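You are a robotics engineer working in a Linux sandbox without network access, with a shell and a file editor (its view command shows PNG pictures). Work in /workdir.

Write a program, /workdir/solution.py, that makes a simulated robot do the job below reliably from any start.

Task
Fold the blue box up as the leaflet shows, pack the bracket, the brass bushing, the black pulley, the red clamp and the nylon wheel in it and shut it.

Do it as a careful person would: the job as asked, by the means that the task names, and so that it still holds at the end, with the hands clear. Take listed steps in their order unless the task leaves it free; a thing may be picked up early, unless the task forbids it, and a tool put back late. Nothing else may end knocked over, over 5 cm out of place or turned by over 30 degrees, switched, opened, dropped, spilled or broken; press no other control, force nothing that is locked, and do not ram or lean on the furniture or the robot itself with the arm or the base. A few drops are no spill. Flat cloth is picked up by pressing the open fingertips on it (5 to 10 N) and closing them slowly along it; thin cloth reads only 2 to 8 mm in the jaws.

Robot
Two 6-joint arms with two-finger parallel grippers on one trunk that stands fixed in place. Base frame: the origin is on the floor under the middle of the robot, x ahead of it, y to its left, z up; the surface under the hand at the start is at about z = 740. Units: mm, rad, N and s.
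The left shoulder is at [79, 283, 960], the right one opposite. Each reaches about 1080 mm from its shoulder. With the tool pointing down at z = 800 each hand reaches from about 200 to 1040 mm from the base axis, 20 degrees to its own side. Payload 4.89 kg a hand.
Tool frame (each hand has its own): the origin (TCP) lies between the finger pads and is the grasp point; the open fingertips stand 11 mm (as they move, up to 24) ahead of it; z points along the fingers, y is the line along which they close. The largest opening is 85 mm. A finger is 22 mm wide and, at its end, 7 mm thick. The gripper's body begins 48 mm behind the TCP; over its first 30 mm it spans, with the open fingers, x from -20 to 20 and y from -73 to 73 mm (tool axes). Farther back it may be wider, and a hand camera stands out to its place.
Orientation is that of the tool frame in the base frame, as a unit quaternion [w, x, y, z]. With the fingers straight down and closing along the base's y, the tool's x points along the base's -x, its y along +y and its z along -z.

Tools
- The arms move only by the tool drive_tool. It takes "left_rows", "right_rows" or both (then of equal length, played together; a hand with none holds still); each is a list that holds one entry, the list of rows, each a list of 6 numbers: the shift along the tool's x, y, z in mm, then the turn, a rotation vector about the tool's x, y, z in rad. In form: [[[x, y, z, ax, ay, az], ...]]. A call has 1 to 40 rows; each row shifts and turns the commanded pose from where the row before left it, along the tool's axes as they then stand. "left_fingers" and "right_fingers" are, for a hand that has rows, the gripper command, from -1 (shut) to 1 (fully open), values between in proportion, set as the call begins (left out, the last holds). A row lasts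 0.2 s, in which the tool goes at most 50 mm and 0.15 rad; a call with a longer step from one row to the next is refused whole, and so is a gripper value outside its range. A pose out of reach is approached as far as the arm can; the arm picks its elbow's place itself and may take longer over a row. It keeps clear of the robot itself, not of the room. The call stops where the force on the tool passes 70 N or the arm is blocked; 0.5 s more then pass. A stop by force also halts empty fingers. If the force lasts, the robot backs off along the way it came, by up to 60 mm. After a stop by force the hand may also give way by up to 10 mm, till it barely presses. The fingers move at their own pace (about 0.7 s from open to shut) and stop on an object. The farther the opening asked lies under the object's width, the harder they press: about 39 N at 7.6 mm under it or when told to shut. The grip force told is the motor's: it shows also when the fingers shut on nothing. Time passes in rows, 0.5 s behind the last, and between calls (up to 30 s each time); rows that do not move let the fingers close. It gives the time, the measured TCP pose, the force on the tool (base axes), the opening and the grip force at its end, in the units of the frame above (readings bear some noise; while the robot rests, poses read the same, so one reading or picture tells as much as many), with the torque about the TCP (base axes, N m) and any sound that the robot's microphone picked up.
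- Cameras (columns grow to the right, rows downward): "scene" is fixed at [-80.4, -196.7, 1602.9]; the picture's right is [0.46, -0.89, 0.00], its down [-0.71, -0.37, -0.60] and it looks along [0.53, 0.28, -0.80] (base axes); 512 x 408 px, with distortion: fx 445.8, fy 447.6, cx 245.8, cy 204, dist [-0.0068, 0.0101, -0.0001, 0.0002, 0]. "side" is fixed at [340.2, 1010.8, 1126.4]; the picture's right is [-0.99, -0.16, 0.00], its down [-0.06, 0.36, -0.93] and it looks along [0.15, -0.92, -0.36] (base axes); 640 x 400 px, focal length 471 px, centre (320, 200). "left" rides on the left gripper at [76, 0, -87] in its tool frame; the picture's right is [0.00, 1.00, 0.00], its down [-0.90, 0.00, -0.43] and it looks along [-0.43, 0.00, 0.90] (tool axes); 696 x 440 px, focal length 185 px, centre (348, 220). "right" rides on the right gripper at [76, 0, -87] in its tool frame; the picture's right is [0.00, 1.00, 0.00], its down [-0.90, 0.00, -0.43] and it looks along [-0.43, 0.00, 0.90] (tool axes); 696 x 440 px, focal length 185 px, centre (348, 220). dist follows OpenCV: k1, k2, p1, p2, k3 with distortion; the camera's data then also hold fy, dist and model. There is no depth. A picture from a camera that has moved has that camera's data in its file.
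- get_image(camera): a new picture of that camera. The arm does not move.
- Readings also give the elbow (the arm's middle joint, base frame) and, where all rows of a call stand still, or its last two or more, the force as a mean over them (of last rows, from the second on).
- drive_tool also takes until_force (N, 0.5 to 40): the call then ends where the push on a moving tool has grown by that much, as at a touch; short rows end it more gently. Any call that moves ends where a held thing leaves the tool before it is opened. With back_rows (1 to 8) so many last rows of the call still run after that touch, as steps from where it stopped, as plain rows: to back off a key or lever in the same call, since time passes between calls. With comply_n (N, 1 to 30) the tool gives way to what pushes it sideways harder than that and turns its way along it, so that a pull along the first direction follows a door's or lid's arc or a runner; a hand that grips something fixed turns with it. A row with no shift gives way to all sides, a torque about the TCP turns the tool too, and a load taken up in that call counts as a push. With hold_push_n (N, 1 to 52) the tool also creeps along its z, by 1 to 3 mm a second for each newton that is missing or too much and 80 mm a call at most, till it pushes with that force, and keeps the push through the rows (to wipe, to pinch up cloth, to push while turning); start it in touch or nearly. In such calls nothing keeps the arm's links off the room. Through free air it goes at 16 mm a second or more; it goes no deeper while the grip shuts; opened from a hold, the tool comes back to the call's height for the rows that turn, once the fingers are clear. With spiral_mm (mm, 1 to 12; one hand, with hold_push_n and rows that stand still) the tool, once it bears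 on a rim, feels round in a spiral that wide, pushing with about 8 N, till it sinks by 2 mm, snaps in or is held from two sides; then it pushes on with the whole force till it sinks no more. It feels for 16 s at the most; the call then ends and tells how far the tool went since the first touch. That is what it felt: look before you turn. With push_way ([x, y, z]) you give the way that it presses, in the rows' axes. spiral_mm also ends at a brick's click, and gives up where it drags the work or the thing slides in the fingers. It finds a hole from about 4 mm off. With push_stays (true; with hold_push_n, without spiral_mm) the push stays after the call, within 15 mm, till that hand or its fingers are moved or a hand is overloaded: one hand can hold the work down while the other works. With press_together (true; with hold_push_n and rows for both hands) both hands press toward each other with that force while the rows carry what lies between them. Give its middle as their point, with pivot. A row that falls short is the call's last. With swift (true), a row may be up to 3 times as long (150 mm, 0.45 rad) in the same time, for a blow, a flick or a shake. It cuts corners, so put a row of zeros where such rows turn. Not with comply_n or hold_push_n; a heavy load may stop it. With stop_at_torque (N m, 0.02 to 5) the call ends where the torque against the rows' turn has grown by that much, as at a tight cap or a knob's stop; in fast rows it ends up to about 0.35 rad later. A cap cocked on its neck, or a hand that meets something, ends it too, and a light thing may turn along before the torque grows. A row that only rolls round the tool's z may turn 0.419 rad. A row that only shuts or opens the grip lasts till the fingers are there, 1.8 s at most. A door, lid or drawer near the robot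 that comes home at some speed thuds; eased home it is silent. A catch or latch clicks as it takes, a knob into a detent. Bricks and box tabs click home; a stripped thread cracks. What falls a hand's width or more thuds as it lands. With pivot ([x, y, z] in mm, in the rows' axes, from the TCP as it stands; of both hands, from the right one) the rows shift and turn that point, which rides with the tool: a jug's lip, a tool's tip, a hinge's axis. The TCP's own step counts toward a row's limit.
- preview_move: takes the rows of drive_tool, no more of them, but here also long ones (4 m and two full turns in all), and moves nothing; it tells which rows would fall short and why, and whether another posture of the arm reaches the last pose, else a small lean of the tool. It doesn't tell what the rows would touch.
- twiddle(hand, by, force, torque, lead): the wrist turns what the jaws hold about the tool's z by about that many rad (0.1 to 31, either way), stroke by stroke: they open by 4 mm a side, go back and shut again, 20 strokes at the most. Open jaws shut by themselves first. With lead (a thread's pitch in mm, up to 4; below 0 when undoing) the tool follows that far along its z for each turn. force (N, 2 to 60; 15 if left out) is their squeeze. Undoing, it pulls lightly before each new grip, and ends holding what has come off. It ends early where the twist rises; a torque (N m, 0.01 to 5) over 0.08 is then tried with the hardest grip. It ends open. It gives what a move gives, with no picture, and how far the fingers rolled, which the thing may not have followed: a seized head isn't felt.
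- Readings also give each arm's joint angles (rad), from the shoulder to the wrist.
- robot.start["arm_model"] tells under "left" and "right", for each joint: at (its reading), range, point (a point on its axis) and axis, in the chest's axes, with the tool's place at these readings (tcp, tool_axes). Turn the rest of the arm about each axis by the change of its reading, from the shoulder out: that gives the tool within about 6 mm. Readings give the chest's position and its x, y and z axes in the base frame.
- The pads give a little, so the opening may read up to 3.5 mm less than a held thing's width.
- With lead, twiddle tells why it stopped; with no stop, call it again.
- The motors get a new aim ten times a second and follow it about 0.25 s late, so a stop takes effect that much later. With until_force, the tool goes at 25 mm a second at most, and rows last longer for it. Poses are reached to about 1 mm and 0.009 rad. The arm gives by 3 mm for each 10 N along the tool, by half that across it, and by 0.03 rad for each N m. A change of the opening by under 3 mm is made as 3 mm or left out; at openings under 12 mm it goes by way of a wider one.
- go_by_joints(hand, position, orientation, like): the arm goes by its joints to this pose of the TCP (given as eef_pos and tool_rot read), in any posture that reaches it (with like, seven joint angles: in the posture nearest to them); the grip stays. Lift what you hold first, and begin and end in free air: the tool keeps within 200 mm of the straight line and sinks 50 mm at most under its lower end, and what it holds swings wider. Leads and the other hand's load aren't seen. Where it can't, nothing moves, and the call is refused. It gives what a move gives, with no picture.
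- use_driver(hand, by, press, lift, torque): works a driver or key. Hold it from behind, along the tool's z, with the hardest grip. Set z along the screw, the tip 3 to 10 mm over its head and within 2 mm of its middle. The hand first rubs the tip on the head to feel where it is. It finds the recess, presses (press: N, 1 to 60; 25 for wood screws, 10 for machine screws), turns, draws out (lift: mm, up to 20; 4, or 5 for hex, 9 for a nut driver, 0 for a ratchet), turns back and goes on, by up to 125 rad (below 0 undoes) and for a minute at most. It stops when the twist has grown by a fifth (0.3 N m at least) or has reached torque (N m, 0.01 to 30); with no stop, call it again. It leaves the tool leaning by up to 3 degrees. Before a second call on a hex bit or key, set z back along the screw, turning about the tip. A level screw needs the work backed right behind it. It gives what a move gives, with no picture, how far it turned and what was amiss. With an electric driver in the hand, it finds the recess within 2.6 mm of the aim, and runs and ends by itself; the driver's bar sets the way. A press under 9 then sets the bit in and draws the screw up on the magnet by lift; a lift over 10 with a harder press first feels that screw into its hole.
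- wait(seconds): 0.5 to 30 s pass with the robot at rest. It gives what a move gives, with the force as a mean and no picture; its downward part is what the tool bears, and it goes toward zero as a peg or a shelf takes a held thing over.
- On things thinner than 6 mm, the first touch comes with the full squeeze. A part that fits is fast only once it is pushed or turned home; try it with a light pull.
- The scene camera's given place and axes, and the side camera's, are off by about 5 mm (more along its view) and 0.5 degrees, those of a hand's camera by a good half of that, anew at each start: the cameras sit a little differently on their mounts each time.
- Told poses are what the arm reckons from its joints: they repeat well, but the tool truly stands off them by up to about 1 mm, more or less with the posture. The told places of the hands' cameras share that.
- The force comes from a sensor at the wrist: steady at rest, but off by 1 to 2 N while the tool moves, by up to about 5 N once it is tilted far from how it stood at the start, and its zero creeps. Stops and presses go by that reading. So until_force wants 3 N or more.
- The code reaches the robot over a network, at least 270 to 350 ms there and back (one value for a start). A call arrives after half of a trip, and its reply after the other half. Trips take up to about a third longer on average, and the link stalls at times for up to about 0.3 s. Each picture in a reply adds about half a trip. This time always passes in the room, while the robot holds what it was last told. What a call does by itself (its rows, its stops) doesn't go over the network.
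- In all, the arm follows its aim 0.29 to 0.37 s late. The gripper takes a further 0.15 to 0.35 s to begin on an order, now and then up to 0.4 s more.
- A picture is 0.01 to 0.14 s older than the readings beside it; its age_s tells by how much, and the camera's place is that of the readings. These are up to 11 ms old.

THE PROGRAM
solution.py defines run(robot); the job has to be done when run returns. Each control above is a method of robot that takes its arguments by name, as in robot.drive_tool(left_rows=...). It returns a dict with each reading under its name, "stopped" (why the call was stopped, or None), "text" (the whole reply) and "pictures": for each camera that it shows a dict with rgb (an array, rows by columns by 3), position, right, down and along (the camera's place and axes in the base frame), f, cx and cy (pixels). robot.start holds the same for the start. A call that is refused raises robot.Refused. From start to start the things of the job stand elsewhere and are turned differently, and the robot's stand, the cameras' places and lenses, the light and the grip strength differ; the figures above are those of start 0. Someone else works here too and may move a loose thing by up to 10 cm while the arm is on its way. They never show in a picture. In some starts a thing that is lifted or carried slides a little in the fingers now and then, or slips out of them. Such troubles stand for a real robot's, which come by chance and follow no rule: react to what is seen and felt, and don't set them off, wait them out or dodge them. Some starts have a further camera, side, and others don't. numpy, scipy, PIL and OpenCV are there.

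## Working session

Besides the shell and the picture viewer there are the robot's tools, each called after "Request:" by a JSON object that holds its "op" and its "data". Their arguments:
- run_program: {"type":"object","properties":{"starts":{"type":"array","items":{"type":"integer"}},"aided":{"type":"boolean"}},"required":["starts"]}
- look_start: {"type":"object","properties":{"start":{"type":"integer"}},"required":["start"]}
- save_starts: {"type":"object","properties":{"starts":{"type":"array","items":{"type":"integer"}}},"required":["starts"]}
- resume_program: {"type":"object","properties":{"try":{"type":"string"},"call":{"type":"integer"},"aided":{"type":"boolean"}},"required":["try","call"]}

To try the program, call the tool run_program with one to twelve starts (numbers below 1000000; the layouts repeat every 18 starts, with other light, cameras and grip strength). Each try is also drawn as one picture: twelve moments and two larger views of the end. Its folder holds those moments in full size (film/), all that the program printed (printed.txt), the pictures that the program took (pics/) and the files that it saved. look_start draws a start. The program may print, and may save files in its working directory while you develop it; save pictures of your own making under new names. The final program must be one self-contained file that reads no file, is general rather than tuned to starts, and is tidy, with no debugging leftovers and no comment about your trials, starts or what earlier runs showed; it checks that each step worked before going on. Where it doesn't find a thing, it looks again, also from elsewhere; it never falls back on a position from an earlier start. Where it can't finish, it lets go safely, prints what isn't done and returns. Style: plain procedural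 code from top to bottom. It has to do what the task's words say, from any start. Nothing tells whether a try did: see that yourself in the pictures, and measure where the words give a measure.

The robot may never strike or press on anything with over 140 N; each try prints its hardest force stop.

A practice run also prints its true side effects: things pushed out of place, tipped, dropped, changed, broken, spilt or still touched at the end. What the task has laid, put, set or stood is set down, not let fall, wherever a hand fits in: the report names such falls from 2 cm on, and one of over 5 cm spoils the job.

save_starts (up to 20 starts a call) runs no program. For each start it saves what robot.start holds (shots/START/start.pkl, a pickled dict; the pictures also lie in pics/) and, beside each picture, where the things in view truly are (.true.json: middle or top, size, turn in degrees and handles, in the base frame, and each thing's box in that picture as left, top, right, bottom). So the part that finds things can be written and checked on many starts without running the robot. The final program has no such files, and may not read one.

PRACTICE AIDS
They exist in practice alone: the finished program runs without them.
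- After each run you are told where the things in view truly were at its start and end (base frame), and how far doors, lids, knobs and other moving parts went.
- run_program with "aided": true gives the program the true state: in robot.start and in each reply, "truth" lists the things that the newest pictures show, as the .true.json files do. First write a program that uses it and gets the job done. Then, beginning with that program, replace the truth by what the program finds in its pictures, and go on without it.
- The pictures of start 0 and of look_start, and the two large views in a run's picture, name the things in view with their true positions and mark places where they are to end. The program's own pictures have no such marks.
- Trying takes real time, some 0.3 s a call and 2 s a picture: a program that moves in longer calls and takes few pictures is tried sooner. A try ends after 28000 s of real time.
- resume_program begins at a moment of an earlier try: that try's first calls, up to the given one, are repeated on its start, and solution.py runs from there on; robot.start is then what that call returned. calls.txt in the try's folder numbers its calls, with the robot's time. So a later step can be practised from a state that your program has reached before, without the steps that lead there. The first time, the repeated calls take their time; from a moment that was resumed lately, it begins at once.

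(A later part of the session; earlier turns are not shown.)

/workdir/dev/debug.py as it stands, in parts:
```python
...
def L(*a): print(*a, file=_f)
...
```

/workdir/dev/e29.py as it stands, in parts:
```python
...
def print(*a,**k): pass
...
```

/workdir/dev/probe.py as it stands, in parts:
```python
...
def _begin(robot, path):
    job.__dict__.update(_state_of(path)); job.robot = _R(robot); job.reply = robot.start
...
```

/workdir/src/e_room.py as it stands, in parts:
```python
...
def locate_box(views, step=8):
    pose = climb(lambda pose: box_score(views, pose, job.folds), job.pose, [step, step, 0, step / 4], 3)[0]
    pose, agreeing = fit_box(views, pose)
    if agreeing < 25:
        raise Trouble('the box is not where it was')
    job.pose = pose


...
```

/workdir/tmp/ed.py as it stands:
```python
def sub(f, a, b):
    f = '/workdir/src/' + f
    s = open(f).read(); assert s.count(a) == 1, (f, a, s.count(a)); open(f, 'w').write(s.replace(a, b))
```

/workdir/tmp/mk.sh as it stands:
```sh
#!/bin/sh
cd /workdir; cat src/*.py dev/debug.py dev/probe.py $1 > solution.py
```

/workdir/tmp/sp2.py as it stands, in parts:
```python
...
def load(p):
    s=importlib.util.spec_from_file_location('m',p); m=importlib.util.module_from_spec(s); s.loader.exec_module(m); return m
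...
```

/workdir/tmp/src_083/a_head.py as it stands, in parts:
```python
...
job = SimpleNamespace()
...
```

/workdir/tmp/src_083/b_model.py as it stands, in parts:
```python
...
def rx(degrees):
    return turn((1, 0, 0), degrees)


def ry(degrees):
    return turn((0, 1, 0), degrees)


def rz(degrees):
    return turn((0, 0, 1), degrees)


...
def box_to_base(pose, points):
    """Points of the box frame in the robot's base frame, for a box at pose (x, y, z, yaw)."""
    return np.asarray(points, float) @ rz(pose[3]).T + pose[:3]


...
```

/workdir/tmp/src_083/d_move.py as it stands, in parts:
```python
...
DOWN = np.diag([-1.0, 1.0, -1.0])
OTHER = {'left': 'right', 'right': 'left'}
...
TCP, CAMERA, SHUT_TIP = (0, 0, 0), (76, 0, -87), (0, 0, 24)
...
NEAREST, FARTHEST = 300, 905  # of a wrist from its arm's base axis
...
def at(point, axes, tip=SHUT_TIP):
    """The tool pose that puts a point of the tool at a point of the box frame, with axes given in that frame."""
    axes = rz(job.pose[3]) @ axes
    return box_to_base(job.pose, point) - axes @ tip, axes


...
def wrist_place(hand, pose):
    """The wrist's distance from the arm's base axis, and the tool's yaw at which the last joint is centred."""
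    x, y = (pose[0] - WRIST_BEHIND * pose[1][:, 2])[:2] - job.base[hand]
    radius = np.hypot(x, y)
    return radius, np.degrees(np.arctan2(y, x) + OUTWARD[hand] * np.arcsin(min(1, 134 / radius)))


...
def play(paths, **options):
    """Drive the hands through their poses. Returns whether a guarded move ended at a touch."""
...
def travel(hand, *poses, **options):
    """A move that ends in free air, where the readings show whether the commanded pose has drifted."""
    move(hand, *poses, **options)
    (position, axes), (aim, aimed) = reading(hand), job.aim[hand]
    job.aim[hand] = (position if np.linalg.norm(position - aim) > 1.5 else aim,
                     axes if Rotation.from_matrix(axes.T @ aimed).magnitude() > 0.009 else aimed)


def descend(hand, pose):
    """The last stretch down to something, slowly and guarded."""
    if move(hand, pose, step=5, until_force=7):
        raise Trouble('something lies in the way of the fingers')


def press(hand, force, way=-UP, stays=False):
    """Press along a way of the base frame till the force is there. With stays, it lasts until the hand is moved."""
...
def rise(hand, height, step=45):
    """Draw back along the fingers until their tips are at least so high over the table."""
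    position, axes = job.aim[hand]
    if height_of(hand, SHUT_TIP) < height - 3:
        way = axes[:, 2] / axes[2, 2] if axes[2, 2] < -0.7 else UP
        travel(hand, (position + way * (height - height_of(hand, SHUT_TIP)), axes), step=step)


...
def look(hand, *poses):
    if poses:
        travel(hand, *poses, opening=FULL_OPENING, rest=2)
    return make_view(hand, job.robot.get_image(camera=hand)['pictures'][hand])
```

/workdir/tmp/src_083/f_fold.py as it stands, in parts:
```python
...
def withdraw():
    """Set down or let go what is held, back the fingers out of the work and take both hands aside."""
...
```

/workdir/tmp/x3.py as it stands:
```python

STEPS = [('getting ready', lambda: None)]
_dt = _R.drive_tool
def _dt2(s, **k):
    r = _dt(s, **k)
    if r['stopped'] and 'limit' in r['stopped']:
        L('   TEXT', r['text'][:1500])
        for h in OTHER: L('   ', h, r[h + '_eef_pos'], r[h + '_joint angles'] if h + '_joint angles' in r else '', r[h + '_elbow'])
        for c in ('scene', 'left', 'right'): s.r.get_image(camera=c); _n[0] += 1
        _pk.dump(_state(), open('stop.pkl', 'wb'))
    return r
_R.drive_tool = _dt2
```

```bash
cd /workdir && sed -n 1,140p src/b_model.py; diff <(sed -n '/^def slide_box/,/^def off_place/p' tmp/src_083/e_room.py) <(sed -n '/^def slide_box/,/^def off_place/p' src/e_room.py)
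```

```text
# ---------------------------------------------------------------- geometry
# Box frame: origin under the middle of the base, y towards the lid, z up. Lengths in mm, angles in degrees.
CARD = 2.8
TABLE_HEIGHT = 740.0  # roughly; it is then measured
UP = np.array([0.0, 0.0, 1.0])
FRONT_EDGE, BACK_EDGE = np.array([0, -88.0, 0]), np.array([0, 86.5, 0])


def turn(axis, degrees):
    return cv2.Rodrigues(np.radians(degrees) * np.array(axis, float))[0]


def rx(degrees):
    return turn((1, 0, 0), degrees)


def ry(degrees):
    return turn((0, 1, 0), degrees)


def rz(degrees):
    return turn((0, 0, 1), degrees)


def cos(degrees):
    return np.cos(np.radians(degrees))


def sin(degrees):
    return np.sin(np.radians(degrees))


def wrap(degrees, period=360):
    return (degrees + period / 2) % period - period / 2


def blank_panels():
    """Each panel of the flat blank: parent, a point of its crease, the way it extends, its outline."""
    middle = {
        'base': (None, 0, 1, [(91.5, -86.5), (91.5, 86.5)]),
        'front wall': ('base', -86.5, -1, [(91.5, -135.5), (91.5, -86.5)]),
        'wall top': ('front wall', -135.5, -1, [(88.5, -142.5), (88.5, -135.5)]),
        'inner wall': ('wall top', -142.5, -1, [(33, -189.8), (34, -192.7), (66, -192.7), (67, -189.8), (86, -189.8),
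                                               (88.5, -142.5)]),
        'back wall': ('base', 86.5, 1, [(91.5, 86.5), (91.5, 136)]),
        'lid': ('back wall', 136, 1, [(88, 136), (88, 299)]),
        'flap': ('lid', 299, 1, [(82.8, 299), (71, 341.5)]),
    }
    paired = {
        'side': ('base', (91.5, 0), (1, 0), [(91.5, -83.5), (140.8, -83.5), (140.8, 83.5), (91.5, 83.5)]),
        'front ear': ('side', (0, -83.5), (0, -1), [(95, -143.3), (128.6, -143.3), (139, -123), (139, -83.5),
                                                    (95, -83.5)]),
        'back ear': ('side', (0, 83.5), (0, 1), [(95, 83.5), (139, 83.5), (139, 121), (128.6, 140.2), (95, 140.2)]),
        'wing': ('lid', (87.5, 0), (1, 0), [(87.5, 141.5), (100.6, 147.8), (111.2, 157.7), (121, 171.6),
                                            (128.5, 188), (128.5, 277.5), (87.5, 293.5)]),
    }
    panels = {}
    for name, (parent, y, way, half) in middle.items():
        panels[name] = (parent, (0, y), (0, way), np.array(half + [(-x, y) for x, y in half[::-1]], float))
    for side, sign in (('left ', -1), ('right ', 1)):
        for name, (parent, crease, way, outline) in paired.items():
            flip = np.array([sign, 1.0])
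            panels[side + name] = (side + parent if parent == 'side' else parent, crease * flip, way * flip,
                                   (outline * flip)[::sign])
    return panels


PANELS = blank_panels()
# The back row of the box is packed first. The sides of a pale part mirror the table, so only its top shows.
PARTS = {
    'bracket': SimpleNamespace(length=52, width=36, height=19, round=False, pale=True, slot=(-48, 32)),
    'brass bushing': SimpleNamespace(length=32, width=22, height=20, round=True, pale=False, slot=(3, 32)),
    'black pulley': SimpleNamespace(length=44, width=44, height=18, round=True, pale=False, slot=(50, 32)),
    'red clamp': SimpleNamespace(length=42, width=26, height=18, round=False, pale=False, slot=(-35, -28)),
    'nylon wheel': SimpleNamespace(length=36, width=36, height=20, round=True, pale=True, slot=(35, -28)),
}


def box_to_base(pose, points):
    """Points of the box frame in the robot's base frame, for a box at pose (x, y, z, yaw)."""
    return np.asarray(points, float) @ rz(pose[3]).T + pose[:3]


def base_to_box(pose, points):
    return (np.asarray(points, float) - pose[:3]) @ rz(pose[3])


def panel_faces(folds, eye):
    """The face of each panel that is turned to the eye, in the box frame, with the given creases folded.

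    A negative angle of the back wall stands for the box rocked back: its lid on the table, its tray raised."""
    rock = rx(min(folds.get('back wall', 0), 0))
    folds = {**folds, 'back wall': abs(folds.get('back wall', 0))}
    placed, faces = {None: (rock, BACK_EDGE - rock @ BACK_EDGE)}, {}
    for name, (parent, crease, way, outline) in PANELS.items():
        axes, origin = placed[parent]
        hinge = np.array([*crease, CARD / 2])
        bend = turn((way[1], -way[0], 0), folds.get(name, 0))
        axes, origin = placed[name] = axes @ bend, origin + axes @ (hinge - bend @ hinge)
        inside = (eye - origin) @ axes[:, 2] > CARD / 2
        face = np.c_[outline, np.full(len(outline), CARD * inside)] @ axes.T + origin
        faces[name] = face if inside else face[::-1]
    return faces


def part_solids(name, place, grown):
    """The corners of the convex pieces that show of a part at (x, y, yaw) on the table, widened by so much."""
    part = PARTS[name]
    length, width = part.length + grown, part.width + grown
    ring = np.array([(cos(angle), sin(angle)) for angle in range(0, 360, 20)]) / 2
    block = np.array([(1, 1), (-1, 1), (-1, -1), (1, -1)]) * [length, width] / 2
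    pieces = [(ring * width if part.round else block, (part.height * part.pale, part.height))]
    if part.round and length > width:
        pieces.append((ring * length, (0, 5)))
    pose = np.array([place[0], place[1], job.pose[2], place[2]])
    return [box_to_base(pose, [(x, y, z) for x, y in outline for z in heights]) for outline, heights in pieces]


def climb(score, values, steps, rounds):
    """Pattern search for the highest score; the steps are halved from round to round."""
    values, best = np.array(values, float), score(values)
    moves = np.vstack([np.diag(steps), -np.diag(steps)])[np.tile(steps, 2) != 0]
    for _ in range(rounds):
        for _ in range(12):
            scores = [score(values + move) for move in moves]
            if max(scores) <= best:
                break
            values, best = values + moves[np.argmax(scores)], max(scores)
        moves = moves / 2
    return values, best


7c7,9
<     for hand, y, axes, tip in (('left', 260, ry(15) @ DOWN, (-11, 0, 24)), ('right', front, DOWN, SHUT_TIP)):
---
>     cramped = wrist_place('left', at((0, 260, 0), DOWN))[0] < NEAREST + 45
>     posture = (ry(15) @ DOWN, (-11, 0, 24)) if cramped else (DOWN, SHUT_TIP)
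>     for hand, y, axes, tip in (('left', 260, *posture), ('right', front, DOWN, SHUT_TIP)):
16,17c18,19
<     pivot = box_to_base(job.pose, middle)
<     for pose in slide_path():
---
>     pivot, poses = box_to_base(job.pose, middle), slide_path()
>     for pose in poses:
23,24c25,26
<     play(paths)
<     job.pose = pose
---
>     play(paths, until_force=25)
>     job.pose = poses[np.argmin([np.linalg.norm(position - job.aim['left'][0]) for position, _ in paths['left']])]
```

```bash
cd /workdir && for d in runs/089_* runs/090_*; do echo "## $d"; grep -E "slide_box|make_room" $d/log.txt | grep -E "== slide_box|stopped|slide_box [LR].*F" | grep -vE "rise|park|descend|PIC|put_aside" | grep -E "==|stopped|slide_box L.*w 0" | cut -c1-200 | awk '/==/ || /stopped/' ; done
```

```text
## runs/089_start234
== slide_box goal [408.  -64.  739.8   0. ] [427.   59.1 740.1  -0.7] err [-0.   1.1  0.3] true 
== slide_box goal [408.  -64.  739.8   0. ] [411.2 -71.3 740.   -0. ] err [ 0.2  0.7 -0. ] true 
## runs/089_start235
== slide_box goal [476.   -8.  739.8  15. ] [464.8  53.7 739.9  10.3] err [0.8 0.7 0.3] true 
== slide_box goal [476.   -8.  739.8  15. ] [478.9 -11.9 739.7  15.4] err [0.9 1.1 0.4] true 
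## runs/089_start237
== slide_box goal [488.  128.  739.9  -9. ] [486.5 130.1 739.9 -10.2] err [ 0.5 -0.9 -0.2] true 
## runs/089_start238
#48 122s make_room>slide_box L [ -4.5 259.7   6. ] F [1.5 1.4 1.1] w 0.0 stopped in row 3 (left hand): the force on the tool changed by as much as was asked; the commanded pose now lies on the row's l
#48 122s make_room>slide_box R [  -3.  -115.5    2.9] F [-0.7 -0.4  1.1] w 0.0 stopped in row 3 (left hand): the force on the tool changed by as much as was asked; the commanded pose now lies on the r
== slide_box goal [648.   80.  739.8  18. ] [656.   91.7 739.9  48.8] err [ 1.  -0.3 -0.2] true 
== slide_box goal [648.   80.  739.8  18. ] [645.9  80.6 739.7  15.7] err [ 0.9 -0.4 -0.3] true 
== slide_box goal [648.   80.  739.8  18. ] [649.1  80.6 739.6  18. ] err [ 0.1 -0.4 -0. ] true 
## runs/089_start243
#36 90s make_room>slide_box L [  7.5 237.    6.4] F [1.  0.1 1.2] w 0.0 stopped in row 6 (left hand): the force on the tool changed by as much as was asked; the commanded pose now lies on the row's li
#36 90s make_room>slide_box R [  -3.  -137.4    3.1] F [0.2 0.4 1.3] w 0.0 stopped in row 6 (left hand): the force on the tool changed by as much as was asked; the commanded pose now lies on the row's
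== slide_box goal [428.   80.  739.8 -21. ] [413.2  88.8 739.6  -2.3] err [ 0.2 -0.2 -0.3] true 
#51 126s make_room>slide_box L [ 28.  257.3   6.5] F [0.9 0.  0.5] w 0.0 stopped in row 6 (left hand): the force on the tool changed by as much as was asked; the commanded pose now lies on the row's l
#51 126s make_room>slide_box R [  -9.  -116.3    3.1] F [-0.7 -0.4  0.8] w 0.0 stopped in row 6 (left hand): the force on the tool changed by as much as was asked; the commanded pose now lies on the r
== slide_box goal [428.   80.  739.8 -21. ] [415.4  88.2 739.7  -7. ] err [ 0.4  0.2 -0. ] true 
== slide_box goal [428.   80.  739.8 -21. ] [422.8  85.4 739.8 -20.8] err [-0.2 -0.6  0.2] true 
## runs/089_start250
== slide_box goal [484.   72.  740.3  -6. ] [495.1 112.3 739.6  -4.3] err [-0.9 -1.7 -0.3] true 
== slide_box goal [484.   72.  740.3  -6. ] [484.7  70.8 739.6  -6.2] err [-1.3 -1.2 -0.2] true 
## runs/089_start261
== slide_box goal [428.   80.  740.1 -21. ] [422.3  87.2 739.9 -21.3] err [ 0.3 -1.8 -0.3] true 
== slide_box goal [428.   80.  740.1 -21. ] [429.   80.1 739.8 -20.8] err [-0.  -1.9  0.2] true 
## runs/090_start270
== slide_box goal [408.  -64.  740.4   0. ] [425.1  45.9 740.5  -0.8] err [ 0.1 -0.1  0.2] true 
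== slide_box goal [408.  -64.  740.4   0. ] [413.1 -71.8 740.5  -0.4] err [ 0.1  0.2 -0.4] true 
== slide_box goal [408.  -64.  740.4   0. ] [408.9 -63.7 740.3   0.1] err [-0.1  0.3  0.1] true 
## runs/090_start271
== slide_box goal [476.   -8.  740.3  15. ] [468.   48.9 740.   10.3] err [1.  0.9 0.3] true 
== slide_box goal [476.   -8.  740.3  15. ] [479.7 -12.7 740.   15.2] err [0.7 0.3 0.2] true 
## runs/090_start274
#49 123s make_room>slide_box L [ 25.9 259.3   2.8] F [ 0.1 -0.3  0.1] w 0.0 stopped in row 5 (left hand): the force on the tool changed by as much as was asked; the commanded pose now lies on the row'
#49 123s make_room>slide_box R [ -14.8 -115.6    3.1] F [ 0.8 -0.1  0.6] w 0.0 stopped in row 5 (left hand): the force on the tool changed by as much as was asked; the commanded pose now lies on the r
== slide_box goal [648.   80.  739.9  18. ] [655.6  88.9 740.2  45.4] err [ 1.6 -1.1  0.4] true 
#63 156s make_room>slide_box L [ 24.1 258.8   2.5] F [-0.1 -0.6  0.4] w 0.0 stopped in row 5 (left hand): the force on the tool changed by as much as was asked; the commanded pose now lies on the row'
#63 156s make_room>slide_box R [ -13.5 -115.1    2.9] F [0.3 0.3 0.3] w 0.0 stopped in row 5 (left hand): the force on the tool changed by as much as was asked; the commanded pose now lies on the row'
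== slide_box goal [648.   80.  739.9  18. ] [654.   86.5 740.4  41.3] err [ 1.  -0.5  0.3] true 
== slide_box goal [648.   80.  739.9  18. ] [642.   80.  740.2  17.1] err [ 1.  -1.   0.1] true 
## runs/090_start275
== slide_box goal [420.   80.  740.2 -27. ] [420.5  83.2 739.9 -27.2] err [-1.5 -0.8 -0.2] true 
## runs/090_start279
#37 87s make_room>slide_box L [ 11.7 238.4   1.9] F [ 3.3 -0.4  6.1] w 0.0 stopped in row 6 (left hand): the force on the tool changed by as much as was asked; the commanded pose now lies on the row's
#37 87s make_room>slide_box R [  -3.8 -136.7    3.1] F [-0.3 -0.5  0.9] w 0.0 stopped in row 6 (left hand): the force on the tool changed by as much as was asked; the commanded pose now lies on the ro
== slide_box goal [404.   96.  739.8 -27. ] [408.4  89.7 740.5  -1.1] err [-0.6 -1.3 -0.1] true 
#51 119s make_room>slide_box L [ 11.2 260.6   1.8] F [ 2.5 -0.7  5.3] w 0.0 stopped in row 3 (left hand): the force on the tool changed by as much as was asked; the commanded pose now lies on the row'
#51 119s make_room>slide_box R [  -2.6 -113.6    2.8] F [-0.8 -0.3  1. ] w 0.0 stopped in row 3 (left hand): the force on the tool changed by as much as was asked; the commanded pose now lies on the r
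== slide_box goal [404.   96.  739.8 -27. ] [407.1  90.8 740.7  -2.3] err [-0.9 -1.2  0.7] true 
#65 150s make_room>slide_box L [ 10.4 260.2   2.1] F [ 2.9 -1.2  5.3] w 0.0 stopped in row 3 (left hand): the force on the tool changed by as much as was asked; the commanded pose now lies on the row'
#65 150s make_room>slide_box R [  -1.9 -114.8    3. ] F [-0.1  0.6  0.8] w 0.0 stopped in row 3 (left hand): the force on the tool changed by as much as was asked; the commanded pose now lies on the r
== slide_box goal [404.   96.  739.8 -27. ] [406.4  91.6 740.5  -3.5] err [-0.6 -1.4  0.5] true 
#79 182s make_room>slide_box L [ 34.8 259.3   2.2] F [ 0.8 -0.4  0.8] w 0.0 stopped in row 6 (left hand): the force on the tool changed by as much as was asked; the commanded pose now lies on the row'
#79 182s make_room>slide_box R [ -16.2 -111.7    3. ] F [-0.2 -0.4  1. ] w 0.0 stopped in row 6 (left hand): the force on the tool changed by as much as was asked; the commanded pose now lies on the r
== slide_box goal [404.   96.  739.8 -27. ] [405.1  94.2 740.5  -9.4] err [-0.9 -0.8  0.6] true 
#93 214s make_room>slide_box L [ 11.1 260.2   2.3] F [ 0.4 -0.1  0.2] w 0.0 stopped in row 4 (left hand): the force on the tool changed by as much as was asked; the commanded pose now lies on the row'
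#93 214s make_room>slide_box R [  -4.3 -115.1    3. ] F [ 0.1 -0.9  1.4] w 0.0 stopped in row 4 (left hand): the force on the tool changed by as much as was asked; the commanded pose now lies on the r
== slide_box goal [404.   96.  739.8 -27. ] [405.2  95.  740.4 -11.2] err [-0.8 -1.  -0.2] true 
#107 246s make_room>slide_box L [ 35.3 257.8   1.9] F [ 0.4 -0.6  6.3] w 0.0 stopped in row 6 (left hand): the force on the tool changed by as much as was asked; the commanded pose now lies on the row
#107 246s make_room>slide_box R [ -15.8 -111.6    3.1] F [-0.  -0.4  0. ] w 0.0 stopped in row 6 (left hand): the force on the tool changed by as much as was asked; the commanded pose now lies on the 
== slide_box goal [404.   96.  739.8 -27. ] [403.5  97.9 740.5 -16.4] err [-0.5 -1.1  0.6] true 
== slide_box goal [404.   96.  739.8 -27. ] [401.  100.3 740.4 -26.8] err [-1.  -1.7  0.2] true 
## runs/090_start280
== slide_box goal [496.   48.  740.1   0. ] [485.9 128.1 740.1  11.9] err [ 1.9 -0.9 -0.1] true 
== slide_box goal [496.   48.  740.1   0. ] [501.2  43.7 739.7  -1.6] err [ 1.2 -1.3  0.4] true 
== slide_box goal [496.   48.  740.1   0. ] [496.8  48.6 739.8   0.3] err [ 1.8 -1.4  0.3] true 
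## runs/090_start284
== slide_box goal [520. 136. 740.  -9.] [503.8 149.6 739.8   1.2] err [ 0.8 -1.4  0.2] true 
#73 183s make_room>slide_box L [ 15.2 256.7   2.7] F [ 1.4 -0.6  0.8] w 0.0 stopped in row 3 (left hand): the force on the tool changed by as much as was asked; the commanded pose now lies on the row'
#73 183s make_room>slide_box R [  -0.5 -116.8    3.2] F [-0.7  0.5  1. ] w 0.0 stopped in row 3 (left hand): the force on the tool changed by as much as was asked; the commanded pose now lies on the r
== slide_box goal [520. 136. 740.  -9.] [505.1 149.2 739.8   0.5] err [ 0.1 -0.8  0.5] true 
#87 217s make_room>slide_box L [ 12.6 256.9   2.7] F [ 3.2 -0.7  5.6] w 0.0 stopped in row 3 (left hand): the force on the tool changed by as much as was asked; the commanded pose now lies on the row'
#87 217s make_room>slide_box R [   0.1 -115.3    3.1] F [-0.7 -0.3  1.4] w 0.0 stopped in row 3 (left hand): the force on the tool changed by as much as was asked; the commanded pose now lies on the r
== slide_box goal [520. 136. 740.  -9.] [506.5 148.5 739.8  -0.1] err [ 0.5 -0.5 -0.1] true 
== slide_box goal [520. 136. 740.  -9.] [518.7 136.9 739.8  -9.7] err [-0.3 -1.1  0.3] true 
## runs/090_start297
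#36 87s make_room>slide_box L [  8.6 258.8   3.1] F [ 3. -1.  6.] w 0.0 stopped in row 3 (left hand): the force on the tool changed by as much as was asked; the commanded pose now lies on the row's li
#36 87s make_room>slide_box R [  -0.7 -116.     3.2] F [-0.6 -0.7  1.3] w 0.0 stopped in row 3 (left hand): the force on the tool changed by as much as was asked; the commanded pose now lies on the ro
== slide_box goal [436.   72.  739.9 -18. ] [412.2 104.5 739.8  -0.1] err [ 1.2 -1.5 -0.1] true 
#50 119s make_room>slide_box L [  8.9 257.4   3.3] F [ 2.4 -0.7  6.1] w 0.0 stopped in row 3 (left hand): the force on the tool changed by as much as was asked; the commanded pose now lies on the row'
#50 119s make_room>slide_box R [   0.1 -116.     3.2] F [-0.3 -0.2  1. ] w 0.0 stopped in row 3 (left hand): the force on the tool changed by as much as was asked; the commanded pose now lies on the r
== slide_box goal [436.   72.  739.9 -18. ] [413.6 103.3 739.7  -0.9] err [ 0.6 -1.7  0.1] true 
== slide_box goal [436.   72.  739.9 -18. ] [435.5  74.2 739.8 -19.1] err [ 0.5 -1.8 -0.1] true 
```

```bash
cd /workdir && for d in runs/084_start1017 runs/085_* runs/087_* runs/088_*; do echo "## $d"; ls $d; tail -25 $d/log.txt | cut -c1-210; done; sed -n 25,40p runs/090_start279/log.txt | cut -c1-250; ls tmp/x*.py
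```

```text
## runs/084_start1017
calls.txt
film
film.png
job.pkl
log.txt
pics
printed.txt
solution.py
#36 92s make_room>slide_box R [-84.7 -91.3   3.1] F [ 1.5 -1.4  8.1] w 0.0   
#37 93s make_room>slide_box>rise L [ 56.5 253.3  36.5] F [-0.4 -0.2 -0.5] w 0.0   
#38 95s make_room>slide_box>rise R [ -33.5 -110.5   36.8] F [-0.8 -0.9  0.5] w 0.0   
#39 96s make_room>slide_box>park>rise R [ -33.6 -110.2  160.3] F [-1.1 -1.   0.3] w 0.0   
#40 100s make_room>slide_box>park R [ 338.4 -495.3  317.5] F [-0.5  0.1  0.7] w 0.0   
#41 103s make_room>slide_box>look L [ 55.2  99.4 248.8] F [-0.2  0.2  0.1] w 85.2   
#42 PIC left make_room>slide_box>look
== slide_box goal [404.   96.  739.6 -27. ] [408.8 102.7 739.7 -24.5] err [-0.2 -2.3  0.5] true 
#43 106s make_room>slide_box>park L [-99.  390.9 329.1] F [ 0.2 -0.2  0. ] w 85.2   
#44 109s make_room>slide_box L [-10.4 259.9  35.4] F [-0.3  0.5  0.4] w 0.0   
#45 112s make_room>slide_box>descend L [-10.5 260.   13.6] F [-0.4  0.1  0.4] w 0.0   
#46 114s make_room>slide_box>press L [-10.6 260.    5.3] F [-2.3 -0.2  8.8] w 0.0   
#47 118s make_room>slide_box R [  -0.9 -116.9   31.5] F [-0.9 -0.1  1. ] w 0.0   
#48 120s make_room>slide_box>descend R [  -0.1 -115.    11.6] F [-0.5 -0.9  1.4] w 0.0   
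#49 123s make_room>slide_box>press R [   0.5 -114.4    2.6] F [-0.8 -3.  11.5] w 0.0   
#50 124s make_room>slide_box L [  2.9 250.6   5.5] F [-4.5  2.4  8.9] w 0.0   
#50 124s make_room>slide_box R [  -8.6 -123.7    3.3] F [2.  2.7 8.9] w 0.0   
#51 126s make_room>slide_box>rise L [  3.5 256.7  36.6] F [-0.6 -0.1 -0.1] w 0.0   
#52 127s make_room>slide_box>rise R [  -2.9 -118.2   36.6] F [-0.5 -0.9 -0.2] w 0.0   
#53 129s make_room>slide_box>park>rise R [  -3.3 -117.7  160. ] F [-0.8 -1.2  0.5] w 0.0   
#54 132s make_room>slide_box>park R [ 339.8 -495.   318.2] F [-0.8 -0.4  0.4] w 0.0   
#55 135s make_room>slide_box>look L [ 55.2  99.4 248.7] F [-0.5  0.4 -0.1] w 85.2   
#56 PIC left make_room>slide_box>look
== slide_box goal [404.   96.  739.6 -27. ] [403.8  96.6 739.5 -26.9] err [-0.2 -2.4  0.1] true 
#57 138s withdraw>park L [-116.5  392.5  329.2] F [0.2 0.  0.1] w 85.2   
## runs/085_start1017
calls.txt
film
film.png
log.txt
pics
printed.txt
solution.py
## runs/087_start1017
calls.txt
film
film.png
log.txt
pics
printed.txt
solution.py
20
#1 88s  L [ -2.8 260.1   5.4] F [-5.5  0.9  9.7] w 0.0   
#1 88s  R [  -2.2 -115.4    3. ] F [ 2.4 -0.5  8.6] w 0.0   
#2 90s  L [ 16.1 257.8   5.5] F [-4.5  1.4  9.1] w 0.0   
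#2 90s  R [ -12.1 -116.1    3.2] F [ 1.4 -0.4  7.2] w 0.0   
#3 91s  L [ 36.1 255.    5.4] F [-5.8  1.7  9.4] w 0.0   
#3 91s  R [ -21.5 -116.2    3. ] F [ 2.9 -0.4  8. ] w 0.0   
#4 93s  L [ 54.6 250.3   5.4] F [-5.   2.4  9.1] w 0.0   
#4 93s  R [ -29.8 -115.1    3.1] F [ 2.8 -1.6  8.6] w 0.0   
#5 95s  L [ 73.7 244.6   5.6] F [-4.5  2.1  8.4] w 0.0   
#5 95s  R [ -39.5 -112.9    3. ] F [ 2.7 -1.9  8.5] w 0.0   
#6 97s  L [ 91.9 238.    5.5] F [-3.7  3.1  8.4] w 0.0   
#6 97s  R [ -47.6 -110.7    3. ] F [ 2.7 -1.5  7.9] w 0.0   
#7 99s  L [109.4 229.3   5.5] F [-4.3  2.2  8.6] w 0.0   
#7 99s  R [ -56.2 -107.1    3.2] F [ 2.2 -0.3  8.4] w 0.0   
#8 100s  L [126.4 220.7   5.4] F [-2.9  4.3  9. ] w 0.0   
#8 100s  R [ -63.8 -102.8    3.3] F [ 1.3 -2.6  8.2] w 0.0   
#9 102s  L [143.9 209.5   5.4] F [-4.   3.3  9.6] w 0.0   
#9 102s  R [-71.1 -98.    3.3] F [ 1.9 -2.1  7.4] w 0.0   
#10 104s  L [159.2 197.4   5.4] F [-4.2  2.6  9. ] w 0.0   
#10 104s  R [-78.  -93.1   3. ] F [ 2.5 -2.4  8.2] w 0.0   
## runs/088_start1017
calls.txt
film
film.png
log.txt
pics
printed.txt
solution.py
20
#1 90s  L [ 97.2 233.8   5.3] F [-4.8  3.6 12.8] w 0.0   
#1 90s  R [ -55.7 -108.9    3. ] F [ 2.3 -0.9  7.3] w 0.0   
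#2 PIC left T
   TRUTH  [-4.3 -0.2] 
#3 92s  L [122.5 220.6   5.4] F [-4.8  4.  10.6] w 0.0   
#3 92s  R [ -68.4 -103.2    3.1] F [ 2.1 -2.9  7.8] w 0.0   
#4 PIC left T
   TRUTH  [-4.3  0.8] 
#5 95s  L [153.9 197.8   5.4] F [-4.2  3.  10.4] w 0.0   
#5 95s  R [-83.8 -92.8   3.1] F [ 2.9 -2.4  8.8] w 0.0   
#24 57s make_room>put_aside>take R [ -77.2 -452.4   35.5] F [ 0.1  0.1 -2. ] w 43.3   
== take right black pulley [ 338. -347.    0.]
#25 58s make_room>put_aside R [ -26.7 -433.6   34.8] F [ 0.3  0.3 -1. ] w 43.3   
#26 61s make_room>put_aside>set_down R [ -27.2 -433.5    7.5] F [ 0.8 -0.   0.9] w 43.3 stopped in row 9 (right hand): the force on the tool changed by as much as was asked; the commanded pose now lies on the row's line, as far along as the tool got 
#27 63s make_room>put_aside>set_down R [ -26.9 -433.5    9.5] F [ 0.5 -0.2 -0.4] w 55.4   
#28 65s make_room>put_aside>set_down>rise R [  -6.2 -433.6  104.2] F [ 0.1 -0.2 -1.1] w 55.4   
#29 66s make_room>slide_box>park>rise R [   6.7 -433.8  164.1] F [ 0.4 -0.2 -0.6] w 55.4   
#30 69s make_room>slide_box>park R [  63.  -605.8  321.7] F [-0.  -0.3 -0.4] w 55.4   
#31 72s make_room>slide_box L [  1.7 260.4  32.1] F [-0.5 -0.1 -0.3] w 0.0   
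#32 74s make_room>slide_box>descend L [ -0.6 260.3  12.3] F [-0.1 -0.3  0.4] w 0.0   
#33 76s make_room>slide_box>press L [ -0.  260.3   2.6] F [-2.9 -0.6  9.3] w 0.0   
#34 80s make_room>slide_box R [   1.4 -116.    30.5] F [ 0.1 -0.1  0.3] w 0.0   
#35 82s make_room>slide_box>descend R [   0.9 -115.4   12.2] F [-0.2  0.1  0.4] w 0.0   
#36 85s make_room>slide_box>press R [   0.7 -115.3    3.5] F [-1.  -1.1  8.7] w 0.0   
#37 87s make_room>slide_box L [ 11.7 238.4   1.9] F [ 3.3 -0.4  6.1] w 0.0 stopped in row 6 (left hand): the force on the tool changed by as much as was asked; the commanded pose now lies on the row's line, as far along as the tool got  
#37 87s make_room>slide_box R [  -3.8 -136.7    3.1] F [-0.3 -0.5  0.9] w 0.0 stopped in row 6 (left hand): the force on the tool changed by as much as was asked; the commanded pose now lies on the row's line, as far along as the tool got  
tmp/x1.py
tmp/x2.py
tmp/x3.py
tmp/x4.py
```

```bash
cd /workdir && ls runs/090_start279 runs/090_start284 | tr '\n' ' '; python - <<'E'
import sys; sys.path.insert(0,'tmp')
from ed import sub
sub('e_room.py', """    cramped = wrist_place('left', at((0, 260, 0), DOWN))[0] < NEAREST + 45
    posture = (ry(15) @ DOWN, (-11, 0, 24)) if cramped else (DOWN, SHUT_TIP)
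    for hand, y, axes, tip in (('left', 260, *posture), ('right', front, DOWN, SHUT_TIP)):
""", """    for hand, y, axes, tip in (('left', 260, ry(15) @ DOWN, (-11, 0, 24)), ('right', front, DOWN, SHUT_TIP)):
""")
E
cat > tmp/x5.py <<'E'

def slide2(axesL, tipL, force, guard):
    front = -115
    for hand, y, axes, tip in (('left', 260, axesL, tipL), ('right', front, DOWN, SHUT_TIP)):
        x = 0
        travel(hand, at((x, y, 150), axes, tip), at((x, y, 33), axes, tip), opening=0)
        descend(hand, at((x, y, 12), axes, tip))
        press(hand, force)
    middle, paths = (0, (260 + front) / 2, 0), {hand: [] for hand in OTHER}
    pivot, poses = box_to_base(job.pose, middle), np.linspace(job.pose, job.goal, 12)
    for pose in poses:
        shift, angle = (box_to_base(pose, middle) - pivot) / 0.73, (pose[3] - job.pose[3]) / 0.66
        for hand, (position, axes) in job.aim.items():
            paths[hand].append((pivot + shift + rz(angle) @ (position - pivot), rz(angle) @ axes))
    tripped = play(paths, until_force=guard)
    job.pose = poses[np.argmin([np.linalg.norm(position - job.aim['left'][0]) for position, _ in paths['left']])]
    rise('left', 40)
    rise('right', 40)
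    rise('right', 160)
    travel('right', at((0, -250, 200), DOWN))
    locate_box([look('left', at((56, 100, 260), DOWN, TCP))], step=24)
    return tripped

def run(robot):
    import glob
    _begin(robot, glob.glob('/workdir/runs/090_start279/snap_*.pkl')[0][14:])
    home = job.goal.copy()
    for tag, axes, tip, force in (('up', DOWN, SHUT_TIP, 10), ('l15', ry(15) @ DOWN, (-11, 0, 24), 10), ('l28', ry(28) @ DOWN, (-11, 0, 24), 10),
                                  ('yaw90', rz(-90) @ DOWN, SHUT_TIP, 10), ('hold', rx(-30) @ rz(-90) @ DOWN, (11, 0, 24), 10)):
        for k in range(6):
            job.goal = home + [0, 0, 0, 16 * (k % 2 == 0)]
            before = job.pose.copy()
            try:
                t = slide2(axes, tip, force, 25)
            except Trouble as e:
                t = str(e); withdraw()
            L('== TEST', tag, k, 'tripped', t, before, job.goal, job.pose)
    withdraw()
E
tmp/mk.sh tmp/x5.py
```

```text
runs/090_start279: calls.txt film film.png job.pkl log.txt pics printed.txt solution.py  runs/090_start284: calls.txt film film.png job.pkl log.txt pics printed.txt solution.py 
```

```bash
cd /workdir && tail -3 runs/090_start279/calls.txt | cut -c1-200; python - <<'E'
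import pickle
s=pickle.load(open('runs/090_start279/job.pkl','rb'))
pickle.dump((0,s),open('runs/090_start279/snap_end.pkl','wb'))
print(s['pose'],s['goal'],s['aim'])
E
```

```text
140 325.6 s drive_tool
141 325.9 s get_image
142 328.8 s drive_tool
[400.95506978 100.2676732  740.40018975 -26.77020593] [404.         96.        739.7651512 -27.       ] {'left': (array([ 481.3,  500.6, 1079.4]), array([[-1.,  0.,  0.],
       [ 0.,  1.,  0.],
       [ 0.,  0., -1.]])), 'right': (array([ 478.7, -499.5, 1081. ]), array([[-1.,  0.,  0.],
       [ 0.,  1.,  0.],
       [ 0.,  0., -1.]]))}
```

Request:
{"op": "resume_program", "data": {"try": "090_start279", "call": 142, "aided": true}}

```text
start 279: the program ran to its end; ended at 1218 s after 393 calls; force stops 0; side effects: none; picture: runs/091_start279/film.png
truly, at the start (base frame, mm): blue box middle [410.0, 106.0, 741.0], turned 0.0 degrees; bracket middle [498.0, -163.0, 749.0], turned 109.0 degrees; blue box inside top [410.0, 108.0, 743.0], turned 0.0 degrees; brass bushing middle [222.0, -127.0, 750.0], turned 120.0 degrees; black pulley middle [338.0, -347.0, 749.0], turned -83.0 degrees; red clamp middle [564.0, -247.0, 749.0], turned 65.0 degrees; nylon wheel middle [371.0, -175.0, 750.0], turned -57.0 degrees; box leaflet middle [735.0, 21.0, 873.0], turned -101.0 degrees; blue box right side middle [526.0, 107.0, 741.0], turned to 0.0 degrees (shut 90.0, open 0.0); blue box right front ear middle [527.0, -5.0, 741.0], turned to -0.0 degrees (shut 90.0, open 0.0); blue box right back ear middle [525.0, 218.0, 741.0], turned to 0.0 degrees (shut 90.0, open 0.0); green work shirt middle [535.0, -644.0, 781.0], its own corners (two of the hem, then the upper outer ends) [[399.0, -600.0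, 742.0], [535.0, -626.0, 741.0], [449.0, -720.0, 743.0], [465.0, -565.0, 741.0]], the middle of its top edge [674.0, -653.0, 749.0], 13% lying open; blue box front wall middle [411.0, -5.0, 741.0], turned to -0.0 degrees (shut 90.0, open 0.0); blue box wall top middle [411.0, -33.0, 741.0], turned to -0.0 degrees (shut 90.0, open 0.0); blue box back wall middle [409.0, 218.0, 741.0], turned to -0.0 degrees (shut 90.0, open 0.0); blue box right lid wing middle [515.0, 328.0, 741.0], turned to 0.0 degrees (shut 90.0, open 0.0)
truly, at the end (base frame, mm): blue box middle [405.0, 99.0, 742.0], turned -27.0 degrees; bracket middle [498.0, -163.0, 749.0], turned 109.0 degrees; blue box inside top [406.0, 100.0, 743.0], turned -27.0 degrees; brass bushing middle [222.0, -127.0, 750.0], turned 120.0 degrees; black pulley middle [387.0, -328.0, 749.0], turned -82.0 degrees; red clamp middle [564.0, -247.0, 749.0], turned 65.0 degrees; nylon wheel middle [371.0, -175.0, 750.0], turned -57.0 degrees; bronze half nut middle [518.0, 528.0, 761.0], turned -90.0 degrees; black thumb nut middle [470.0, 528.0, 754.0], turned -90.0 degrees; bronze half nut middle [518.0, 588.0, 761.0], turned -90.0 degrees; green work shirt middle [535.0, -644.0, 781.0], its own corners (two of the hem, then the upper outer ends) [[399.0, -600.0, 742.0], [535.0, -626.0, 741.0], [449.0, -720.0, 743.0], [465.0, -565.0, 741.0]], the middle of its top edge [674.0, -653.0, 749.0], 13% lying open; black thumb nut middle [470.0, 588.0, 754.0], turned -90.0 degrees; wing lock screw middle [518.0, 648.0, 766.0], turned -90.0 degrees; short lead screw middle [568.0, 618.0, 763.0], turned 180.0 degrees; brass thumb nut middle [470.0, 648.0, 754.0], turned -90.0 degrees; long lead screw middle [614.0, 618.0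, 763.0], turned 180.0 degrees
truly, parts that move: blue box right side turns from 90 (shut) to 0 (open) degrees: 0 at the start, 0 to 0.1 on the way, 0 at the end; blue box right front ear turns from 90 (shut) to 0 (open) degrees: -0 at the start, -0 to 0.1 on the way, 0 at the end; blue box right back ear turns from 90 (shut) to 0 (open) degrees: 0 at the start, 0 to 0 on the way, -0 at the end; blue box front wall turns from 90 (shut) to 0 (open) degrees: -0 at the start, -0.1 to -0 on the way, -0 at the end; blue box wall top turns from 90 (shut) to 0 (open) degrees: -0 at the start, -0 to 0.6 on the way, 0.6 at the end; blue box back wall turns from 90 (shut) to 0 (open) degrees: -0 at the start, -0.1 to -0 on the way, -0 at the end; blue box right lid wing turns from 90 (shut) to 0 (open) degrees: 0 at the start, 0 to 0.2 on the way, 0.2 at the end; blue box lid flap turns from 90 (shut) to 0 (open) degrees: 0 at the start, 0 to 0.2 on the way, 0.2 at the end
```

```bash
cd /workdir && grep "== TEST" runs/091_start279/log.txt | cut -c1-200; grep "stopped" runs/091_start279/log.txt | grep " L " | cut -c1-130
```

```text
== TEST up 0 tripped False [401.  100.3 740.4 -26.8] [404.   96.  739.8 -11. ] [411.5  99.  739.8 -10.7]
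== TEST up 1 tripped False [411.5  99.  739.8 -10.7] [404.   96.  739.8 -27. ] [402.2 101.3 739.8 -27.2]
== TEST up 2 tripped False [402.2 101.3 739.8 -27.2] [404.   96.  739.8 -11. ] [414.3  98.6 739.8 -11.4]
== TEST up 3 tripped True [414.3  98.6 739.8 -11.4] [404.   96.  739.8 -27. ] [410.6  99.  739.8 -15.8]
== TEST up 4 tripped False [410.6  99.  739.8 -15.8] [404.   96.  739.8 -11. ] [407.1  96.5 739.8 -11.8]
== TEST up 5 tripped True [407.1  96.5 739.8 -11.8] [404.   96.  739.8 -27. ] [405.5  98.  739.8 -15.2]
== TEST l15 0 tripped False [405.5  98.  739.8 -15.2] [404.   96.  739.8 -11. ] [406.4  96.5 739.8 -11.3]
== TEST l15 1 tripped False [406.4  96.5 739.8 -11.3] [404.   96.  739.8 -27. ] [400.9 101.7 739.8 -27.1]
== TEST l15 2 tripped False [400.9 101.7 739.8 -27.1] [404.   96.  739.8 -11. ] [412.5  99.4 739.8 -12.1]
== TEST l15 3 tripped False [412.5  99.4 739.8 -12.1] [404.   96.  739.8 -27. ] [401.9  99.8 739.8 -26.7]
== TEST l15 4 tripped False [401.9  99.8 739.8 -26.7] [404.   96.  739.8 -11. ] [413.1  98.9 739.8 -11.2]
== TEST l15 5 tripped False [413.1  98.9 739.8 -11.2] [404.   96.  739.8 -27. ] [404.1  99.1 739.8 -26.7]
== TEST l28 0 tripped False [404.1  99.1 739.8 -26.7] [404.   96.  739.8 -11. ] [414.3  98.7 739.8 -11.4]
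== TEST l28 1 tripped False [414.3  98.7 739.8 -11.4] [404.   96.  739.8 -27. ] [402.9  99.4 739.8 -26.3]
== TEST l28 2 tripped False [402.9  99.4 739.8 -26.3] [404.   96.  739.8 -11. ] [414.8  98.2 739.8 -11.3]
== TEST l28 3 tripped False [414.8  98.2 739.8 -11.3] [404.   96.  739.8 -27. ] [402.9  99.8 739.8 -26.1]
== TEST l28 4 tripped False [402.9  99.8 739.8 -26.1] [404.   96.  739.8 -11. ] [414.4  98.1 739.8 -11.4]
== TEST l28 5 tripped False [414.4  98.1 739.8 -11.4] [404.   96.  739.8 -27. ] [405.4  97.7 739.8 -27. ]
== TEST yaw90 0 tripped False [405.4  97.7 739.8 -27. ] [404.   96.  739.8 -11. ] [414.4  98.9 739.8 -11.2]
== TEST yaw90 1 tripped True [414.4  98.9 739.8 -11.2] [404.   96.  739.8 -27. ] [406.8  98.6 739.8 -25.8]
== TEST yaw90 2 tripped False [406.8  98.6 739.8 -25.8] [404.   96.  739.8 -11. ] [414.2  98.5 739.8 -11.5]
== TEST yaw90 3 tripped True [414.2  98.5 739.8 -11.5] [404.   96.  739.8 -27. ] [407.6  97.6 739.8 -27.1]
== TEST yaw90 4 tripped False [407.6  97.6 739.8 -27.1] [404.   96.  739.8 -11. ] [417.4  98.3 739.8 -12.6]
== TEST yaw90 5 tripped True [417.4  98.3 739.8 -12.6] [404.   96.  739.8 -27. ] [410.1  98.6 739.8 -20.9]
== TEST hold 0 tripped False [410.1  98.6 739.8 -20.9] [404.   96.  739.8 -11. ] [413.3  96.2 739.8 -12.3]
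== TEST hold 1 tripped False [413.3  96.2 739.8 -12.3] [404.   96.  739.8 -27. ] [402.5  98.  739.8 -26.6]
== TEST hold 2 tripped False [402.5  98.  739.8 -26.6] [404.   96.  739.8 -11. ] [415.6  97.1 739.8 -12.1]
== TEST hold 3 tripped False [415.6  97.1 739.8 -12.1] [404.   96.  739.8 -27. ] [403.   97.3 739.8 -26.4]
== TEST hold 4 tripped False [403.   97.3 739.8 -26.4] [404.   96.  739.8 -11. ] [416.5  97.2 739.8 -11.9]
== TEST hold 5 tripped False [416.5  97.2 739.8 -11.9] [404.   96.  739.8 -27. ] [403.8  97.  739.8 -26.4]
#46 433s slide2 L [ 26.1 256.8   2.9] F [ 0.5 -0.9  1.3] w 0.0 stopped in row 6 (left hand): the force on the tool changed by as m
#72 485s slide2 L [ 24.3 258.4   3. ] F [0.9 0.4 1.1] w 0.0 stopped in row 5 (left hand): the force on the tool changed by as much
#255 887s slide2 L [ 82.2 237.4   2.7] F [ 0.5 -0.4  0.5] w 0.0 stopped in row 12 (left hand): the force on the tool changed by as
#281 950s slide2 L [ 82.9 237.6   2.9] F [ 0.9 -0.9  1.3] w 0.0 stopped in row 12 (left hand): the force on the tool changed by as
#307 1010s slide2 L [ 47.1 250.1   2.7] F [ 2.  -2.8  6.6] w 0.0 stopped in row 9 (left hand): the force on the tool changed by as
```

```bash
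cd /workdir && python - <<'E'
import sys; sys.path.insert(0,'tmp')
from ed import sub
sub('e_room.py', "('left', 260, ry(15) @ DOWN, (-11, 0, 24))", "('left', 260, ry(20) @ DOWN, (-11, 0, 24))")
E
sed -n '/^def slide_box/,/^def off_place/p' src/e_room.py; tmp/mk.sh tmp/x3.py; sed -n 34,40p runs/090_start279/calls.txt; cat tmp/sum.sh
```

```text
def slide_box():
    """Press on both ends of the blank with the shut fingers and slide it towards its place.

    The fingers creep over the card as they go, so they have to shift and turn farther than the card does."""
    park('left', 'right')
    front = -40 if job.folds.get('front wall') else -115
    for hand, y, axes, tip in (('left', 260, ry(20) @ DOWN, (-11, 0, 24)), ('right', front, DOWN, SHUT_TIP)):
        x = max((0, 40, -40),
                key=lambda x: min(read_map(job.inside, box_to_base(job.pose, (x, y, 0))), 50) - abs(x) / 9)
        travel(hand, at((x, y, 150), axes, tip), at((x, y, 33), axes, tip), opening=0)
        descend(hand, at((x, y, 12), axes, tip))
        press(hand, 10)
    job.pose[2] += height_of('right', SHUT_TIP) - CARD
    job.felt = True
    middle, paths = (0, (260 + front) / 2, 0), {hand: [] for hand in OTHER}
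    pivot, poses = box_to_base(job.pose, middle), slide_path()
    for pose in poses:
        shift, angle = (box_to_base(pose, middle) - pivot) / 0.73, (pose[3] - job.pose[3]) / 0.66
        for hand, (position, axes) in job.aim.items():
            paths[hand].append((pivot + shift + rz(angle) @ (position - pivot), rz(angle) @ axes))
        if np.linalg.norm(shift) + 4 * abs(angle) > 220:
            break
    play(paths, until_force=25)
    job.pose = poses[np.argmin([np.linalg.norm(position - job.aim['left'][0]) for position, _ in paths['left']])]
    rise('left', 40)
    rise('right', 40)
    park('right')
    locate_box([look('left', at((56, 100, 260), DOWN, TCP))], step=24)


def off_place():
34 80.4 s drive_tool
35 82.3 s drive_tool
36 84.6 s drive_tool
37 87.4 s drive_tool
38 88.7 s drive_tool
39 90.0 s drive_tool
40 91.7 s drive_tool
#!/bin/sh
# summary of a run's log
for d in "$@"; do echo "--- $d"; cat $d/printed.txt | cut -c1-200; grep -E "==|SHORT|thud|click|stopped" $d/log.txt | grep -vE "== (take|STEP|calibrate)|as much as was asked" | sed -E 's/\{.*//; s/ (rbe|lbe|rs|ls|rfe|lfe|fw)=(89|90|91)//g; s/== inspect (left|right) /== /' | cut -c1-150; done
```

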